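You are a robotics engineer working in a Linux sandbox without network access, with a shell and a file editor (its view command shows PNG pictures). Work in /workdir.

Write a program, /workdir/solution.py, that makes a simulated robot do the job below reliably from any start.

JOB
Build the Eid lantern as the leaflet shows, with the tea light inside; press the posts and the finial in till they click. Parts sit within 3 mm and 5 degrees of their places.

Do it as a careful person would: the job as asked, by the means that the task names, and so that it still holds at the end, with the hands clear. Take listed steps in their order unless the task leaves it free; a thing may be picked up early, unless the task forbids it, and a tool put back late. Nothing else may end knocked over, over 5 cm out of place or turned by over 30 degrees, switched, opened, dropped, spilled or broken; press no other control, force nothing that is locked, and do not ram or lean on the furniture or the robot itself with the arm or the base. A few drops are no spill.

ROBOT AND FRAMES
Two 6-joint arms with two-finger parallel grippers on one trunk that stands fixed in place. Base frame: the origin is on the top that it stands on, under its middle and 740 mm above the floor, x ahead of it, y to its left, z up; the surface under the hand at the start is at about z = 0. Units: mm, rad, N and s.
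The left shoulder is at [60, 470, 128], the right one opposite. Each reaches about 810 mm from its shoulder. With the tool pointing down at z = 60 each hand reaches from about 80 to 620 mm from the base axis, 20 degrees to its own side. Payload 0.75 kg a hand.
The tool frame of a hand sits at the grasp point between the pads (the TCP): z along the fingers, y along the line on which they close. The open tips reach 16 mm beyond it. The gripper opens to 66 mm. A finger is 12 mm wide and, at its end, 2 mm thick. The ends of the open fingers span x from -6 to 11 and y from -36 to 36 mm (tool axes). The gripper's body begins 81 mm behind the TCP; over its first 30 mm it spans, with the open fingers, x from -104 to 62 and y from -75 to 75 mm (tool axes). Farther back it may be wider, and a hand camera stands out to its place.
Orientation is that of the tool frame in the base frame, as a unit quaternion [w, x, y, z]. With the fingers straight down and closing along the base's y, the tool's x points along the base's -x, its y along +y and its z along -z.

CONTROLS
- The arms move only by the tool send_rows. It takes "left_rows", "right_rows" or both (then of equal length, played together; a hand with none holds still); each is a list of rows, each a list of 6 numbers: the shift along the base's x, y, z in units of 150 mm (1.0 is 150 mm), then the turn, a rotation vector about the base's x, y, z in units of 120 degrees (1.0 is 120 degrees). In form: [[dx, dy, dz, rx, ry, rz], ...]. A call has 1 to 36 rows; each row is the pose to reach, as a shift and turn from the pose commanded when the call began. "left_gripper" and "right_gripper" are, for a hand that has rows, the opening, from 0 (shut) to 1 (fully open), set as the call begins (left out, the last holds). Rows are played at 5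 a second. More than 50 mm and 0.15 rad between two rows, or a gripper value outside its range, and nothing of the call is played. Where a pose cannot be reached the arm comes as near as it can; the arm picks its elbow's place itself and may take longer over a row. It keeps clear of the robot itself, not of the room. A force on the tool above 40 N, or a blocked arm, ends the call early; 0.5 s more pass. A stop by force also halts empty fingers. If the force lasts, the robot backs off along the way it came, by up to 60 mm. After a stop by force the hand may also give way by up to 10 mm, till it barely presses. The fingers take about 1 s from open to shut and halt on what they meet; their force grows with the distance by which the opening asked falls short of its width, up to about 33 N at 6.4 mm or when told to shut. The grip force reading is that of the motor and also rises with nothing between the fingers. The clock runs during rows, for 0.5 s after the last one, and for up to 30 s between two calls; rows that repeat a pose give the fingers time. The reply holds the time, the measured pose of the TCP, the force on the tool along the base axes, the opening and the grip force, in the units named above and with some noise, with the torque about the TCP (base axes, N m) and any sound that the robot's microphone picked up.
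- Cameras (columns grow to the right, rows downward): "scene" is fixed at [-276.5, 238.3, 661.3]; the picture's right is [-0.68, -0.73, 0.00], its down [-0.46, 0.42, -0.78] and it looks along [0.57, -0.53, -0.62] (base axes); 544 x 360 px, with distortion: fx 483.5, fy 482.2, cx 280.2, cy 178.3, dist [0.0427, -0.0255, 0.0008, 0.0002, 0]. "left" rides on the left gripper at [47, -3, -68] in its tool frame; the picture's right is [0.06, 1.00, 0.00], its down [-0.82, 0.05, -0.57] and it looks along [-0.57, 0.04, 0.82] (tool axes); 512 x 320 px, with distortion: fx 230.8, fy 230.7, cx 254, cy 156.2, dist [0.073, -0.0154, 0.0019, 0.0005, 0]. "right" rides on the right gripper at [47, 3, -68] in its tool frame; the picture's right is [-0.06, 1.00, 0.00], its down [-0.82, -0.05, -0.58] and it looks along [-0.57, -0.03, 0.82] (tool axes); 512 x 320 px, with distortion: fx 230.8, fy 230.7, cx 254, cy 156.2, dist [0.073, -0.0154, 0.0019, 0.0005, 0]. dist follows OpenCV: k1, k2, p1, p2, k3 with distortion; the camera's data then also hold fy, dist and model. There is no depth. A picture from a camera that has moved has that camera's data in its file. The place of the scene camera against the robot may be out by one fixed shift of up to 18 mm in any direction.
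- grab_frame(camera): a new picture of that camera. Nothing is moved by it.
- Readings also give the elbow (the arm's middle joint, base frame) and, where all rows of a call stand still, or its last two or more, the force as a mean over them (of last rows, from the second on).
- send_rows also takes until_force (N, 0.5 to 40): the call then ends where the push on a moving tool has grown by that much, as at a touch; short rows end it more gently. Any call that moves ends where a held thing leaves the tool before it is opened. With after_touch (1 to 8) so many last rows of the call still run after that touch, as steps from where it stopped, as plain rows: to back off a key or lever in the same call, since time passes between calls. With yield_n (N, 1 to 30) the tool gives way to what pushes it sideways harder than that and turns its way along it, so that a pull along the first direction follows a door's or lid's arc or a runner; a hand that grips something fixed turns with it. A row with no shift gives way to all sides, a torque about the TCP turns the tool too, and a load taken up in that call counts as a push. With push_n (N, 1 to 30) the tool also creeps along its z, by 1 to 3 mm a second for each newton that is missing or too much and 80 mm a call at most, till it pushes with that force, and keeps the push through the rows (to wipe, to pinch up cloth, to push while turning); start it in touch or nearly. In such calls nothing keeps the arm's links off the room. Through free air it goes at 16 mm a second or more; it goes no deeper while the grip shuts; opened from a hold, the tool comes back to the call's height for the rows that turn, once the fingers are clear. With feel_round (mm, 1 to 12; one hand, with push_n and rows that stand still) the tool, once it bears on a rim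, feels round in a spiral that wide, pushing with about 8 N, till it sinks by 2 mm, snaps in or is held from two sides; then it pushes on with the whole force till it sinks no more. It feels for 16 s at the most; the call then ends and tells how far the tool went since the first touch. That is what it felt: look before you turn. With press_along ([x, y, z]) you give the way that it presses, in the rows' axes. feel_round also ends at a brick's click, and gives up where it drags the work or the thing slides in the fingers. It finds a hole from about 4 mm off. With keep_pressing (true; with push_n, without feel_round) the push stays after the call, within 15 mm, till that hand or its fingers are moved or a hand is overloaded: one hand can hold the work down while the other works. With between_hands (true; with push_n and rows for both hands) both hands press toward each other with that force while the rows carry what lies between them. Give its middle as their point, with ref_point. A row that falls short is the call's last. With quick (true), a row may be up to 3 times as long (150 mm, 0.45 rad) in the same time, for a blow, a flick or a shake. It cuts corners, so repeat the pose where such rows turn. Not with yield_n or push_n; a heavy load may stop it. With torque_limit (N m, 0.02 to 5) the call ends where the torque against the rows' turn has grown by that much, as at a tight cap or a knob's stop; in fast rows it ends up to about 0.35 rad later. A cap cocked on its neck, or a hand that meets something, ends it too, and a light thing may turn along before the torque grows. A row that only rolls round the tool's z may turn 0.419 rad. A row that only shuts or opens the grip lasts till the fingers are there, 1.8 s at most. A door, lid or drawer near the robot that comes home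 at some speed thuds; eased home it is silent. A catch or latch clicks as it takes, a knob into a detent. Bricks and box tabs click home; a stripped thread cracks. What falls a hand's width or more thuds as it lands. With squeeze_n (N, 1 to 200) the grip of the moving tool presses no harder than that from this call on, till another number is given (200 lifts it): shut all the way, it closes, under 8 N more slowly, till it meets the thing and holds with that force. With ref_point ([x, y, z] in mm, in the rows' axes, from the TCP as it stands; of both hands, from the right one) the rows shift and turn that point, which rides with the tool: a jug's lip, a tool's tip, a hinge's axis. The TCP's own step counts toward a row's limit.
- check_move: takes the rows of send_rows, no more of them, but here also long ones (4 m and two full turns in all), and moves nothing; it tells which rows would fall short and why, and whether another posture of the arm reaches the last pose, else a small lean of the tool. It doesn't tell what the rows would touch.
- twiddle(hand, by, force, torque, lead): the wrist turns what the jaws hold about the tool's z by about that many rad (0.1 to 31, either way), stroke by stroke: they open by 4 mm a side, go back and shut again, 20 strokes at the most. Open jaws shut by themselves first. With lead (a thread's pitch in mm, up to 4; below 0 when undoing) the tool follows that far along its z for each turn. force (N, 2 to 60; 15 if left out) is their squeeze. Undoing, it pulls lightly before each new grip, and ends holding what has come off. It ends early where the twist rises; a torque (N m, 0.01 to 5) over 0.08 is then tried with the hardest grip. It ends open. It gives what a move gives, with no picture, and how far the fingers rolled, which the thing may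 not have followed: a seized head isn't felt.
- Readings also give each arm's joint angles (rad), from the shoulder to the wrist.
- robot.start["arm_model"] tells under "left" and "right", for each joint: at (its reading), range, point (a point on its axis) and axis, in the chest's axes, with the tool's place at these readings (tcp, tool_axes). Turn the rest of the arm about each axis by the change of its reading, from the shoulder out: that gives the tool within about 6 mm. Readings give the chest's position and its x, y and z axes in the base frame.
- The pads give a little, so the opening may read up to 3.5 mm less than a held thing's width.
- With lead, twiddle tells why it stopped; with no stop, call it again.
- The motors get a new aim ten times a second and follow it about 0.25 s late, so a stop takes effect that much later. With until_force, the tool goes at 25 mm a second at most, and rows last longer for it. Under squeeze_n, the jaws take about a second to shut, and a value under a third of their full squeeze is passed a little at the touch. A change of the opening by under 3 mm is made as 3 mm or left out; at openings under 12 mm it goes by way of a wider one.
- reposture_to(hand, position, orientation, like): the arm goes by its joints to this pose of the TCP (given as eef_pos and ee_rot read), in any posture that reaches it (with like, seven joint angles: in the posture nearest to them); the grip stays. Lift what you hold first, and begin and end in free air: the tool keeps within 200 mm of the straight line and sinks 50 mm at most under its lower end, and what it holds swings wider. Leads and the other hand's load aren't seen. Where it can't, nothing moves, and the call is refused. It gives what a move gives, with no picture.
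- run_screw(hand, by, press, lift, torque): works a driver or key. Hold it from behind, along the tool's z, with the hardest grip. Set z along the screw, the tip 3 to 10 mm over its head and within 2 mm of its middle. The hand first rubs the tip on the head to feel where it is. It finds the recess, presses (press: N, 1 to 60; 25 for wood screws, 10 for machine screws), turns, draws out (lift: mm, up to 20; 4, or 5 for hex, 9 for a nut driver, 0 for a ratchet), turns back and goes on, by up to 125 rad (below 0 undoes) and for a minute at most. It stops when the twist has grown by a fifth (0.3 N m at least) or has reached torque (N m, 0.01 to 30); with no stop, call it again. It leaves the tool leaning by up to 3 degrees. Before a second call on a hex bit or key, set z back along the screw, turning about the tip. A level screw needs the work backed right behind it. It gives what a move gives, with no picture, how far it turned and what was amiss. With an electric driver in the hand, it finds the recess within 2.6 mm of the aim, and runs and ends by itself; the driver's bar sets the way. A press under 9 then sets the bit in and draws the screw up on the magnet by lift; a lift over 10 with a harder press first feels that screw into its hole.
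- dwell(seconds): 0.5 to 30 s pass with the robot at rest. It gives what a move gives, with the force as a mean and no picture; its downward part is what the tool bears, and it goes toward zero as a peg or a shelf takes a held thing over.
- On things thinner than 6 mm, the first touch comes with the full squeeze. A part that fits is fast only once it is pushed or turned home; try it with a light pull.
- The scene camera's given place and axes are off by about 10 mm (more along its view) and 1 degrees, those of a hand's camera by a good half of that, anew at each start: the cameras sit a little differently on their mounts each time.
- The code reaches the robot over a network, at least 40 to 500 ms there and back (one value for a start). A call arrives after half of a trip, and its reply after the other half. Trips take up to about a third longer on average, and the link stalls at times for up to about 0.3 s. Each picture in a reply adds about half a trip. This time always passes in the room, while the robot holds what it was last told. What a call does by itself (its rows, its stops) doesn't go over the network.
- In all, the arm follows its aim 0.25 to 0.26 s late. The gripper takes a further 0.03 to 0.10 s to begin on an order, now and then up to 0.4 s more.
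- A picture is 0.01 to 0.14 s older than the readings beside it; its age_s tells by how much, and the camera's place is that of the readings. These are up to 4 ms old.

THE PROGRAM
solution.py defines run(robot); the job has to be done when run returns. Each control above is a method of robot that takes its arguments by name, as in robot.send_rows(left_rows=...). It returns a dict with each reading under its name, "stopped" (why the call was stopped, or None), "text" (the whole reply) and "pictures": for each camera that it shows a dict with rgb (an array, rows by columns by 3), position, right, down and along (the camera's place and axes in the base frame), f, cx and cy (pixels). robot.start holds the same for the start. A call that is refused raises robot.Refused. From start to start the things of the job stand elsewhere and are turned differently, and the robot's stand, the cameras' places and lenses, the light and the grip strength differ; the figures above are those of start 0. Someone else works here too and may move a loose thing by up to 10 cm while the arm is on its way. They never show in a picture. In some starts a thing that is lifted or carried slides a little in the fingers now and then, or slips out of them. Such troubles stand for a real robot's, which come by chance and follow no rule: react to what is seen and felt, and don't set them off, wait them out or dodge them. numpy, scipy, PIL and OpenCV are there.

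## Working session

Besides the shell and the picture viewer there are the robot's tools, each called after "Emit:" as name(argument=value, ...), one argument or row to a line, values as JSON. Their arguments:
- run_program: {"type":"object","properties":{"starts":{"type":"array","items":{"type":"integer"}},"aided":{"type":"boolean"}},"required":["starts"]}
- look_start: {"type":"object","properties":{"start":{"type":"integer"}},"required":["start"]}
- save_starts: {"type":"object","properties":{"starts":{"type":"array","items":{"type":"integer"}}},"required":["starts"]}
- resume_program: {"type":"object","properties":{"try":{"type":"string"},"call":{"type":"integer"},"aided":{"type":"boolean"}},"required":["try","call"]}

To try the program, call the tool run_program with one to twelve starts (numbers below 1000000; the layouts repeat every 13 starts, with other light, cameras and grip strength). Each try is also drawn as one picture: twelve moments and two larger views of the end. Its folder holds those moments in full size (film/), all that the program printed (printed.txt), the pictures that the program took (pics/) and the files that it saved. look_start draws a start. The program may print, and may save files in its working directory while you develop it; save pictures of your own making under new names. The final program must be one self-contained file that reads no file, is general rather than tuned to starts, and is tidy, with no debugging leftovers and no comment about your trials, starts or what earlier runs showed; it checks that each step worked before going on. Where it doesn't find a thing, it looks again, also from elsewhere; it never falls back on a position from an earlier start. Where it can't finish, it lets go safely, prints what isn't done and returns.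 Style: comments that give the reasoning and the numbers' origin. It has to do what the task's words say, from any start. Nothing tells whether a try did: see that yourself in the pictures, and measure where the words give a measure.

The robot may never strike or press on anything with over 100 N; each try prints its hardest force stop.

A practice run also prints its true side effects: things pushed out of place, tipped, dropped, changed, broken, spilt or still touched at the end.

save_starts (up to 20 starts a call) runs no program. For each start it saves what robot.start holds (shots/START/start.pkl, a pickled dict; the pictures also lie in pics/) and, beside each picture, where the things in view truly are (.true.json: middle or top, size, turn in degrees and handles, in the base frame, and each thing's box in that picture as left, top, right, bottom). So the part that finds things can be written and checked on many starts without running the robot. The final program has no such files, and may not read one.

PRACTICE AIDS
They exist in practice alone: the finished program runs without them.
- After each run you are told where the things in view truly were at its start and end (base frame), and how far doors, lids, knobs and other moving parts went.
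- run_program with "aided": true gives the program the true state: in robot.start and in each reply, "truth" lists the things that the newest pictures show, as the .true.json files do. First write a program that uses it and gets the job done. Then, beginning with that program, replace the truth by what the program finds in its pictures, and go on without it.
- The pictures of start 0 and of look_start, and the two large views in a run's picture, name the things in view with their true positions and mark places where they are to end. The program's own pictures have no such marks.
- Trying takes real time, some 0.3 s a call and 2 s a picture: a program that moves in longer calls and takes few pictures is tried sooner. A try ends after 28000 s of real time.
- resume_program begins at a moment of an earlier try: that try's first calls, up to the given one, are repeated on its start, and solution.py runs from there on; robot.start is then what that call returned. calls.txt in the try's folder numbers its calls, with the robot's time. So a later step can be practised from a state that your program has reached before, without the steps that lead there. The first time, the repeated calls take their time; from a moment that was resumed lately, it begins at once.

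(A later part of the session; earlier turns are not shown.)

```bash
cd /workdir && cat src/g_job.py
```

```text
# ---------------------------------------------------------------- grips and seats

class Grip:
    """How a part is taken: its width between the pads, their opening on the way to it, a function that
    lists the tool's poses for the part's pose, and whether the pads lie on flat faces. Grips are deep, since
    a part may slide down. `views` says how far aside of those poses, and above, the camera sees how it sits."""

    def __init__(self, width, opening, poses, flats=False, views=((0, 45), (0, 85))):
        self.width, self.opening, self.poses, self.flats, self.views = width, opening, poses, flats, views


class Seat:
    """A part's pose on another thing, the turns about its z that are as good, and the height above it
    at which a near miss leaves the part."""

    def __init__(self, on, T, turns, rim):
        self.on, self.pose, self.turns, self.rim = on, T, turns, rim


def pinch(point, heading, lean=0.0):
    """The tool's pose with its fingertips at a point."""
    return shift(*point) @ aimed(heading, lean * DEG) @ shift(*-FINGERTIP)


def post_poses(T):
    return [T @ pinch((0, 0, POST_LENGTH - 25), heading, lean) for heading in QUARTERS for lean in range(0, 25, 4)]


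def fallen_post_poses(places, angles, roll=0):
    """At places along it, at angles to it (0 is from its top) and rolled against its faces, with the tips
    5 mm past its axis, and without the rest of it meeting the hand."""
    grips = [pinch((0, 0, z), way + off * DEG, a) @ shift(z=5)
             for z, way, a, off in itertools.product(places, QUARTERS, angles, sorted({roll, -roll}))]
    grips = [G for G in grips if HAND.distance(apply(inv(G), POST.cloud())) > 5]
    return lambda T: [T @ G for G in grips]


def panel_poses(T):
    """It leans in its slot, and the fingers will set it upright. The camera has to see its near lower corner,
    so the more the hand must lean for reach, the nearer to that edge it grips. Beyond 12 degrees the upper
    corner would be in the pads' shadow; then it grips in the middle, where a slide won't turn the panel."""
    T = flat(*T[:2, 3], yaw_of(T), T[2, 3])
    across = {lean: 22 - 0.7 * lean - PANEL_WIDTH / 2 if lean <= 12 else 0 for lean in range(0, 49, 4)}
    return [T @ turn(Z * a) @ pinch((x, 0, PANEL_HEIGHT - 20), 0, lean) for a in HALVES for lean, x in across.items()]


def tea_light_poses(T, headings=ALL_ROUND, leans=(0,), height=RING_HEIGHT):
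    """As low on its wall as the ring will let the fingertips go."""
    return [pinch(T[:3, 3] + (height + abs(lean) / 10) * Z, heading, lean) @ shift(x=1.5)
            for heading in headings for lean in leans]


def roof_poses(T):
    return [T @ pinch((0, 0, COLLAR_TOP - 16), heading, lean) for heading in QUARTERS for lean in (0, 8, 16, 24)]


def finial_poses(T, leans=(32,), ways=(np.pi,), rolls=(0, 14, -14)):
    """High on the barrel, with the tips past its axis to a millimetre over the table. It has to be stood up
    by a quarter turn, so the hand leans a third of that toward the peg, and the rest back over the roof."""
    x, y, z = apply(T, (0, 0, 12))
    along = flat(x, y, np.arctan2(T[1, 2], T[0, 2]), z)
    return [along @ turn(X * roll * DEG) @ pinch((0, 0, 0), way, lean) @ shift(z=6.5)
            for way in ways for lean in leans for roll in rolls]


def lying_crescent_poses(T, skews):
    """Across the crescent, with the hand not rolled: it is 3 mm thick on 23 mm of width, and would tip over."""
    middle, along = apply(T, (0, 0, CRESCENT_MIDDLE)), np.arctan2(T[1, 2], T[0, 2])
    return [pinch(middle, along + way + skew * DEG, lean) @ shift(z=5)
            for way in HALVES for skew in skews for lean in range(-32, 33, 8)]


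def crescent_poses(T, yaw):
    """For the standing finial: on the crescent's solid foot, with the pads in the plane that it is to take."""
    return [pinch(apply(T, (0, 0, 20)), yaw + a, lean) for a in HALVES for lean in range(0, 45, 4)]


POST_GRIP = Grip(16, 36, post_poses, True)
TEA_LIGHT_GRIP = Grip(38, 62, tea_light_poses)
# A panel's height shows only from the side, and so do the posts under the roof.
PANEL_GRIP = Grip(2, 20, panel_poses, True, [(aside, 45) for aside in (-70, 70, -45, 45)])
ROOF_GRIP = Grip(28, 50, roof_poses, False, [(aside, 45) for aside in (125, -125, 90, -90)])
FINIAL_GRIP = Grip(18, 27, finial_poses)
# Held near its top and at 60 degrees at most, a post can be stood up with the hand clear of the table.
POST_BY_TOP = Grip(16, 30, fallen_post_poses((85, 70), range(-60, 61, 10)), True)
# For fetching them out of a tight spot, any grip will do.
POST_ANYHOW = [Grip(16, 28, fallen_post_poses((50, 70, 30, 92, 8), range(-130, 131, 10), roll), True)
               for roll in (0, 16, 32)]
TEA_LIGHT_ANYHOW = Grip(38, 56, lambda T: tea_light_poses(T, leans=(0, 12, -12, 24, -24, 36)))
FINIAL_ANYHOW = Grip(18, 27, lambda T: finial_poses(T, range(-32, 33, 8), HALVES, range(-28, 29, 14)))
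# The crescent's rim is round, so the pads may meet it askew. Where it stands on that, they take its faces.
FINIAL_BY_RIM = Grip(23.4, 31, lambda T: lying_crescent_poses(T, (0, 13, -13)))
FINIAL_BY_FACES = Grip(3, 24, lambda T: lying_crescent_poses(T, (0,)), True)


def squared(T, flats):
    """A thing's pose in the tool frame once the pads have shut on it: its axis lies between them,
    and with `flats` a pair of its faces lies against them. What is taken askew on purpose stays so."""
    axis = T[:3, 2]
    if abs(axis[1]) > 0.15:
        return T
    T = shift(*FINGERTIP) @ turn(np.cross(axis, unit(axis * (1, 0, 1)))) @ shift(*-FINGERTIP) @ T
    if flats:
        T = T @ turn(Z * wrap(np.arctan2(T[1, 1], T[1, 0]), 90 * DEG))
    return shift(y=-T[1, 3]) @ T


# ---------------------------------------------------------------- taking parts and putting them down

class Handling(Bench):
    JOSTLED = spread([1.5, 1.5, 0], [0, 0, 0.8])
    # The pads keep a part in their plane to a few tenths; within it, it may sit anyhow.
    IN_GRIP = spread([1, 0.2, 1], [0.35, 1.5, 0.35])
    CREEP = spread([0.3, 0.05, 0.5], [0.05, 0.3, 0.05])
    DROPPED = spread([1.5, 1.5, 3], [3, 3, 3])
    FAST = spread([0.1] * 3, [0.1, 0.1, 0.3])
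    # Where room is scarce, less will do; last of all a fingertip may graze an edge.
    ROOMS = (4, 1.5, 0, -1)
    earlier_clicks = 0

    def see(self, *things):
        """Learn from a new picture. Returns those of the things that it does not show."""
        picture = self.arm.look()
        if self.held:
            self.follow_slide(picture)
        missing = self.study(picture, *things)
        if not missing:
            return []
        for root in {thing.root() for thing in missing} - {self.held}:
            self.world.doubt(root, self.sweep_spread.get(root, self.DROPPED) * 0.6)
        return self.study(picture, *things)

    def reconsider(self, picture, part, poses, play):
        """A part's long edges can hide from a plain fit that it has shifted along them. So other poses are
        tried, each give or take `play`, and one is taken if it fits clearly better. Returns whether one is."""
        world, kept = self.world, part.pose
        best, cov, fit = kept, world.cov.copy(), world.fit([picture], [part])
        merit, count = fit.merits[part] + 0.03, fit.counts[part]
        for T in poses:
            world.put(part, T, play, part.on)
            fit = world.fit([picture], [part])
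            if fit.merits[part] > merit and fit.counts[part] > 0.6 * count and fit.shows(part):
                best, merit = fit.poses[part], fit.merits[part]
        part.pose, world.cov = best, cov
        return best is not kept

    def follow_slide(self, picture):
        """The held part may have slid down in the fingers."""
        part, up = self.held, self.arm.tool()[2, :3]
        self.world.doubt(part, self.CREEP)
        # A round part may also roll. One with flat faces turns only as far as its weight has a lever.
        flats = part in self.posts + self.panels
        lever = np.linalg.norm(np.cross(apply(part.pose, part.shape.corners.mean(0)) - FINGERTIP, up))
        play = spread([1.5, 0.15, 2.5], [0.3, 0.8 + lever / 5, 0.3]) if flats else spread([1.5, 0.3, 2.5], [1, 4, 2])
        lower = [shift(*-drop * up) @ squared(part.pose, flats) for drop in (1, 5, 9, 13)]
        if self.reconsider(picture, part, lower, play):
            self.world.doubt(part, self.IN_GRIP)

    def jostled(self, thing):
        """A thing may have slid a little since it was last seen, and panels may lean the other way."""
        self.world.doubt(thing, self.JOSTLED)
        for panel in self.panels:
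            if panel.on is thing is self.rack:
                self.world.doubt(panel, spread([0.3, 0.5, 0], [2, 0, 0.3]))

    def over(self, seat, height, a=0.0):
        return self.world.where(seat.on) @ seat.pose @ flat(0, 0, a, height)

    def way_to(self, part, grip, T, seat=None, ignore=(), coming=(), room=4):
        """Which of a grip's poses is best for a part at T; None if there is none. The hand is to reach the
        seat with it, and to be 12 mm clear of obstacles yet to come, as pressing drags the base that far."""
        obstacles, poses = self.obstacles([part, *ignore]), grip.poses(T)

        def suits(k):
            ends = [self.over(seat, seat.rim, a) @ inv(T) @ poses[k] for a in seat.turns] if seat else []
            return (all(self.best([poses[k]], grip.opening, cloud, 12) is not None for cloud in coming)
                    and (not seat or self.best(ends, grip.width, obstacles, 6, 30) is not None))
        # What it lies on is no obstacle, as the grips are made to stay just clear of that.
        under = (np.linalg.norm(obstacles[:, :2] - T[:2, 3], axis=1) < 6) & (obstacles[:, 2] < T[2, 3] + 5)
        standing = obstacles[obstacles[:, 2] > obstacles[under, 2].max(initial=0) + 1]
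        return self.best(poses, grip.opening, standing, room, suits=suits)

    def first_with_room(self, part, grips, rooms):
        """The first of some grips that leaves the most room, else the last."""
        T = self.world.where(part)
        roomy = (grip for room in rooms for grip in grips if self.way_to(part, grip, T, room=room) is not None)
        return next(roomy, grips[-1])

    def take(self, part, grip, seat=None, ignore=()):
        """Shut the fingers on a part, with a look from 60 and from 20 mm above."""
        arm, world, root = self.arm, self.world, part.root()
        # A part is looked for together with what it is on. But the roof hides that, and on the roof
        # the finial hardly shows from above, gold on gold.
        under = part if part is self.roof else part.on or part
        sought = (under,) if under is self.roof else (under, part)
        for _ in range(4):
            for room in self.ROOMS:
                k = self.way_to(part, grip, world.where(part), seat, ignore, room=room)
                if k is not None:
                    break
            else:
                raise Trouble(f"the hand finds no way to take the {part.name}")

            def above(height):
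                return self.reachable(backed(grip.poses(world.where(part))[k], height))
            self.travel(above(60), grip.opening)
            self.jostled(root)
            # The less room there is, the higher up the hand begins to feel its way.
            for height in (20, 11 - room):
                missing, idle = self.see(*sought), arm.force[2]
                if missing or not arm.straight(above(height)):
                    break
            if under in missing:
                self.search(root)
                continue
            if root is not self.base:
                self.homes[part] = Seat(part.on, part.pose, HALVES, RACK_DEPTH)
            if missing:
                raise Lost(f"the {part.name} is not where it was")
            if arm.stopped == "out of reach":
                continue
            if arm.force[2] > idle + 7 or not arm.funnel(FINGERTIP, apply(above(0), FINGERTIP), 3.5):
                arm.relax()
            arm.grip(0)
            # The pads give, so the opening reads up to 3.5 mm short; on nothing they read 0.
            # A loose post may be caught by two of its edges, which are 22.6 mm apart.
            if max(grip.width - 4.5, 0.4) < arm.opening < (23 if root in self.posts else grip.width + 2):
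                flats = grip.flats and arm.opening < grip.width + 2
                world.put(part, squared(inv(arm.tool()) @ world.where(part), flats), self.IN_GRIP, arm)
                self.held = part
                return
            arm.grip(grip.opening)
        raise Trouble(f"the {part.name} could not be gripped")

    def pick(self, part, grip, seat=None, ignore=()):
        """Take a part and lift it till it is clear of everything."""
        self.take(part, grip, seat, ignore)
        T = self.world.where(part)
        around = apply(inv(T), self.obstacles())
        lift = next(h for h in range(22, 400, 10) if part.shape.distance(around - h * T[2, :3]) > 6)
        self.arm.straight(self.reachable(raised(self.arm.tool(), lift)), 10, free=False)
        if part is self.finial:
            # Its roll hardly shows before it is taken, and a fit meets the crescent only from within 10 degrees.
            rolled = [part.pose @ turn(Z * roll * DEG) for roll in range(-75, 91, 15)]
            self.reconsider(self.arm.look(), part, rolled, spread([1.5, 0.3, 2.5], [4, 4, 3]))
            self.world.doubt(part, spread([0, 0, 0], [4, 1, 2]))

    def let_go(self, T, on, opening, play):
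        """Open and rise. The part is then thought to be at T on what carries it, give or take `play`."""
        if self.arm.opening < opening - 3:
            self.arm.relax()
            self.arm.grip(opening)
        self.world.put(self.held, T, play, on)
        self.held = None
        self.rise(45)
        self.jostled(self.base)

    def lay(self, T):
        """Lower the held part onto the table or the board, at T, and let go."""
        arm, part = self.arm, self.held
        self.travel(raised(T @ inv(part.pose), 25))
        self.see(part)
        arm.straight(raised(T @ inv(part.pose), 8), 10)
        arm.funnel(part.pose[:3, 3], T[:3, 3] - 3 * Z)
        opening = arm.opening + (20 if part in self.posts else 11)
        self.let_go(T, None, opening, self.sweep_spread[part] * (1, 1, 0.1, 1, 1, 1))

    def set_down(self):
        """Lower whatever is between the fingers till something bears it, and open them."""
        arm = self.arm
        if arm.holding > 0.4:
            arm.funnel(FINGERTIP, apply(arm.tool(), FINGERTIP) * (1, 1, 0))
            arm.relax()
            arm.grip(arm.opening + 15)

    def put_back(self):
        """Return the held part to where it was taken from."""
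        part, home = self.held, self.homes[self.held]
        if home.on is None:
            self.lay(home.pose)
        else:
            self.enter(home, 20, 2, 3)
            self.let_go(home.pose, home.on, self.arm.opening + 15, self.DROPPED / 2)

    def on_board(self, spot, margin):
< truncated lines 288-382 >
...in range(12, 31, 4):
            if arm.clicks <= self.earlier_clicks:
                arm.push(part.pose[:3, 3], newtons)
        arm.relax(10)
        arm.grip(36)
        clicked = arm.clicks > self.earlier_clicks
        self.let_go(seat.pose if clicked else place, seat.on, 36, self.FAST if clicked else self.DROPPED / 2)
        return clicked

    def way_to_shove(self, part):
        """The tool's pose and its step for pushing a part toward more room with the shut fingertips, or None."""
        arm, T = self.arm, self.world.where(part)
        corners, obstacles = apply(T, part.shape.corners), self.obstacles([part])
        floor = corners[:, 2].min()
        middle = np.r_[(corners.min(0) + corners.max(0))[:2] / 2, floor + 5]
        standing = obstacles[obstacles[:, 2] > floor + 3]

        def room(p):
            """Tall things count as nearer, and so do the ends of the arm's reach and of the area."""
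            away = np.linalg.norm(standing[:, :2] - p[:2], axis=1) - 0.6 * np.minimum(standing[:, 2] - floor, 120)
            return min(away.min(), 480 - np.linalg.norm((p - arm.shoulder)[:2]), *(p[:2] - self.AREA[0] - 40))
        shoves = []
        for way in (about_z(a)[:, 0] for a in ALL_ROUND):
            free = itertools.takewhile(lambda s: part.shape.distance(apply(inv(T), standing - way * s)) > -1.5,
                                       range(10, 81, 10))
            shoves += [(room(middle + way * s), s, way) for s in list(free)[-1:] if s >= 30]
        shoves = [shove for shove in shoves if shove[0] > min(room(middle), 20)]
        tilts = [(lean, 0) for lean in (0, 20, -20, 38, -38)] + [(0, roll) for roll in (20, -20, 42, -42)]
        hands = [aimed(a, lean * DEG, roll * DEG) @ shift(*-FINGERTIP) for a in ALL_ROUND[::2] for lean, roll in tilts]
        for _, length, way in sorted(shoves, key=lambda shove: -shove[0]):
            behind = ((middle - corners) @ way).max() + 12
            starts = [shift(*middle - way * behind) @ hand for hand in hands]

            def suits(k):
                stops = [shift(*way * s) @ starts[k] for s in np.linspace(0, length + 12, 9)]
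                return (all(arm.joints_for(U) is not None and self.clearance(U, standing, 0) > 1 for U in stops)
                        and all(self.may_go_down(U, 4) for U in stops[4::4]))
            k = self.best(starts, 0, standing, 1, suits=suits)
            if k is not None:
                return starts[k], way * (length + 12)
        return None

    def shove(self, part):
        """Push a small part out of a place where the hand can't take it, and find it again."""
        arm, way = self.arm, self.way_to_shove(part)
        if way:
            start, step = way
            self.travel(raised(start, 35), 0)
            middle, before = part.shape.corners.mean(0), part.pose
            self.see(part)
            start = shift(*apply(part.pose, middle) - apply(before, middle)) @ start
            arm.straight(raised(start, 7))
            if not arm.funnel(FINGERTIP, apply(start, FINGERTIP), 3.5):
                # The tips have touched down, and would jam if they were dragged along.
                start = raised(arm.tool(), 3)
                arm.relax()
                arm.straight(start, free=False)
            arm.straight(shift(*step) @ start, 10, free=False)
            self.rise(45)
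        self.search(part)

    def visit(self, part, grip):
        """Whether one of a grip's views shows a part. If they miss what it stands on, too, that is sought first."""
        missing = []
        for _ in range(2):
            if part.on in missing:
                self.search(part.root())
            for aside, height in grip.views:
                views = [self.reachable(raised(T, height) @ shift(y=aside)) for T in grip.poses(self.world.where(part))]
                k = self.best(views, self.arm.opening, self.obstacles(), headroom=0)
                if k is not None:
                    self.travel(views[k])
                    missing = self.see(part.on, part)
                    if not missing:
                        return True
        return False

    def seated(self, part):
        """Whether a part was last seen down in its seat and upright. A near miss leaves it 4 mm high or more."""
        off = inv(self.seats[part].pose) @ part.pose
        near = np.linalg.norm(off[:2, 3]) < 3 and abs(off[2, 3]) < 2.5
        return part.on is self.seats[part].on and near and tilt_of(off) < 3 * DEG

    def sits(self, part, grip):
        if not self.visit(part, grip):
            raise Lost(f"the {part.name} is not seen in its place")
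        return self.seated(part)

    def recover(self, part, grip):
        """Find a lost part. Near its slot in the rack or near its seat, it may have dropped into that;
        a post may also have landed beside the hole, standing on its peg."""
        if self.held:
            # The fingers may have caught it again by a thin end, such as the tea light's flame.
            self.arm.grip(0)
            self.set_down()
        last, self.held = self.world.where(part)[:2, 3], None
        self.world.put(part, self.world.where(part), self.DROPPED)
        self.rise(45)
        for seat in (self.homes.get(part), self.seats[part]):
            if seat and seat.on and np.linalg.norm(self.over(seat, 0)[:2, 3] - last) < 40:
                self.world.put(part, seat.pose, self.DROPPED, seat.on)
                seen = self.visit(part, grip)
                if part in self.posts:
                    beside = [seat.pose @ shift(x, y, PEG_LENGTH) for x in (-9, 0, 9) for y in (-9, 0, 9)]
                    if self.reconsider(self.arm.look(), part, beside, spread([4, 4, 1], [0.5, 0.5, 12])):
                        self.world.put(part, part.pose, self.DROPPED, seat.on)
                        seen = self.visit(part, grip)
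                if seen:
                    return
        self.search(part)


# ---------------------------------------------------------------- the job

class Job(Handling):
    def __init__(self, robot):
        super().__init__(robot)
        self.to_do = self.posts + [self.tea_light] + self.panels + [self.roof, self.finial]

    def plan(self):
        """Every part's seat, in the leaflet's order.

        The hand will stand the finial up pointing square to the green panels, and its wrist can't do
        that along the line from the shoulder. So the purple panels are to face more nearly that way."""
        x, y, _ = abs(apply(inv(self.base.pose), self.arm.shoulder))
        purple = 0.0 if y > x else 90 * DEG
        self.seats = {post: Seat(self.base, socket, QUARTERS, PEG_LENGTH) for post, socket in zip(self.posts, SOCKETS)}
        self.seats[self.tea_light] = Seat(self.base, shift(z=BASE_TOP), QUARTERS, RING_HEIGHT)
        panels = sorted(self.panels, key=lambda panel: panel.shape is not PANELS["purple"])
        for panel, side in zip(panels, purple + QUARTERS[[0, 2, 1, 3]]):
            self.seats[panel] = Seat(self.base, turn(Z * side) @ shift(y=42, z=BASE_TOP), HALVES, POST_LENGTH)
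        self.seats[self.roof] = Seat(self.base, shift(z=POST_TOP - EAVE_DEPTH), QUARTERS, EAVE_DEPTH)
        self.seats[self.finial] = Seat(self.roof, flat(0, 0, purple + 90 * DEG, COLLAR_TOP), HALVES, FINIAL_PEG)

    @property
    def crescent_grip(self):
        return Grip(3, 28, lambda T: crescent_poses(T, yaw_of(self.over(self.seats[self.finial], 0))), True,
                    [(aside, 45) for aside in (95, -95, 70, -70)])

    def free(self, part):
        """Move a small part aside if the hand won't be able to take it once the earlier parts are in."""
        grip, anyhow = TEA_LIGHT_GRIP, [TEA_LIGHT_ANYHOW]
        if part is self.finial:
            lies_flat = abs(part.pose[2, 0]) < 0.5
            grip, anyhow = FINIAL_GRIP, [FINIAL_ANYHOW, FINIAL_BY_RIM if lies_flat else FINIAL_BY_FACES]
        order = list(self.seats)
        earlier = [t for t in order[:order.index(part)] if t.root() is not self.base]
        coming = [apply(self.over(self.seats[t], 0), t.shape.cloud()) for t in earlier]
        if self.way_to(part, grip, self.world.where(part), None, earlier, coming) is None:
            self.pick(part, self.first_with_room(part, anyhow, self.ROOMS))
            self.lay(self.free_spot(part.shape.rest, grip, earlier, coming))
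        return True

    def stand_up(self, post):
        """Stand a fallen post on its peg. If it has to be taken in a way that won't do for that,
        it is laid down where there is room for a better grip."""
        self.pick(post, self.first_with_room(post, [POST_BY_TOP] + POST_ANYHOW, [1.5]))
        try:
            self.lay(self.free_spot(shift(z=PEG_LENGTH), POST_GRIP))
        except Trouble:
            self.lay(self.free_spot(shift(z=8) @ turn(X * 90 * DEG) @ shift(z=-POST_LENGTH / 2), POST_BY_TOP))

    def set_post(self, post):
        seat = self.seats[post]
        if tilt_of(self.world.where(post)) > 10 * DEG:
            self.stand_up(post)
            return False
        if self.seated(post):
            self.take(post, POST_GRIP)
        else:
            self.pick(post, POST_GRIP, seat)
            self.enter(seat, 36, 5, 8)
        return self.click(seat)

    def set_tea_light(self, light):
        """Square to the base, the hand's body passes between the posts."""
        seat = self.seats[light]
        square_on = Grip(38, 52, lambda T: tea_light_poses(T, yaw_of(self.base.pose) + QUARTERS, height=9))
        if not self.seated(light):
            if light.on is self.base:
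                self.pick(light, square_on, ignore=self.posts)
            else:
                self.free(light)
                self.pick(light, TEA_LIGHT_GRIP)
            # It is round, so it is counted as turned the way that the hand holds it.
            light.pose = light.pose @ turn(Z * -yaw_of(aimed(0) @ light.pose))
            self.enter(seat, 44, 0.5, 3, ignore=self.posts + [self.base])
            self.let_go(seat.pose, self.base, 45, spread([1, 1, 2], [3, 3, 0.01]))
        return self.sits(light, square_on)

    def set_panel(self, panel):
        arm, world, seat = self.arm, self.world, self.seats[panel]
        if not self.seated(panel):
            self.pick(panel, PANEL_GRIP, seat)
            a = self.enter(seat, 2, POST_LENGTH - 14, 0)
            # It goes down till it stands, or till the fingers are about to meet a post.
            posts = np.vstack([apply(world.where(post), POST.cloud()) for post in self.posts])
            lowest = next(h for h in range(0, 200, 2)
                          if self.clearance(self.over(seat, h, a) @ inv(panel.pose), posts, load=False) > 1)
            arm.funnel(panel.pose[:3, 3], self.over(seat, lowest + 1)[:3, 3], 15, 6)
            # The grooves leave it only its height, and it ends no higher than where it is let go.
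            drop = (inv(self.over(seat, 0)) @ world.where(panel))[2, 3]
            self.let_go(seat.pose, self.base, 16, spread([0.3, 0.3, np.clip(drop / 2, 0.7, 3)], [0.2] * 3))
        return self.sits(panel, PANEL_GRIP)

    def set_roof(self, roof):
        """The roof hides the lantern from the hand's camera, so that is looked at from both sides."""
        seat = self.seats[roof]
        if not self.seated(roof):
            self.pick(roof, ROOF_GRIP, seat)
            self.enter(seat, 50, 0, 4, ((110, 35), (-110, 35)))
            self.let_go(seat.pose, self.base, 44, spread([1.5, 1.5, 2.5], [2, 2, 1.5]))
        return self.sits(roof, ROOF_GRIP)

    def set_finial(self, finial):
        """The grip that stands it up holds it from the side, where the wrist gives way under a press.
        So it is only stood in its hole. Then flat pads on the crescent turn it true, and press it from above."""
        seat = self.seats[finial]
        if finial.on is None:
            self.free(finial)
            roughly = Seat(seat.on, seat.pose, np.add.outer(HALVES, np.arange(-30, 31, 15) * DEG).ravel(), seat.rim)
            self.pick(finial, FINIAL_GRIP, roughly)
            a = self.enter(roughly, 20, 3, 3)
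            self.let_go(seat.pose @ flat(0, 0, a, 1), seat.on, 36, spread([0.3, 0.3, 1], [1.5, 1.5, 4]))
        if not self.visit(finial, self.crescent_grip):
            raise Lost("the finial does not stand in its hole")
        self.take(finial, self.crescent_grip)
        return self.click(seat) and self.sits(finial, self.crescent_grip)

    def do(self, step, part, grip):
        """Repeat a step till it works. A part that is lost on the way is found again. After any other trouble
        a held part is put back, to be taken afresh; if that goes on, a small one is pushed to where it lies better."""
        self.earlier_clicks, troubles, last = self.arm.clicks, 0, None
        for _ in range(16):
            try:
                if isinstance(last, Lost):
                    self.recover(part, grip)
                elif self.held:
                    self.put_back()
                elif last and troubles > 1 and part is not self.roof and part.on is None:
                    self.shove(part)
                last = None
                if step(part):
                    return
            except Lost as loss:
                last = loss
            except Trouble as trouble:
                last, troubles = trouble, troubles + 1
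                if troubles == 6:
                    raise
        raise Trouble(f"the {part.name} does not stay in its place")

    def make_room(self):
        """Where this fails, it is tried again when the part's turn has come."""
        for part, grip in ((self.tea_light, TEA_LIGHT_GRIP), (self.finial, FINIAL_GRIP)):
            with contextlib.suppress(Trouble):
                self.do(self.free, part, grip)

    def assemble(self):
        steps = {POST: (self.set_post, POST_GRIP), TEA_LIGHT: (self.set_tea_light, TEA_LIGHT_GRIP),
                 ROOF: (self.set_roof, ROOF_GRIP), FINIAL: (self.set_finial, self.crescent_grip)}
        for part in [part for part in self.seats if part in self.to_do]:
            step, grip = steps.get(part.shape, (self.set_panel, PANEL_GRIP))
            self.do(step, part, grip)
            self.to_do.remove(part)

    def withdraw(self):
        """Take the hand away. What it still holds is put back, or else set down where it is."""
            if self.held:
                self.put_back()
        with contextlib.suppress(Trouble, Lost):
            self.set_down()
        self.held = None
        with contextlib.suppress(Trouble):
            self.rise(80)


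def run(robot):
    job = Job(robot)
    try:
        job.survey()
        job.plan()
        job.make_room()
        job.assemble()
        print("The lantern is built.")
    except Exception as trouble:  # whatever it was, the hand must not be left holding or pressing
        print(f"Stopped: {trouble}. Not in place: {', '.join(part.name for part in job.to_do)}.")
    job.withdraw()
```

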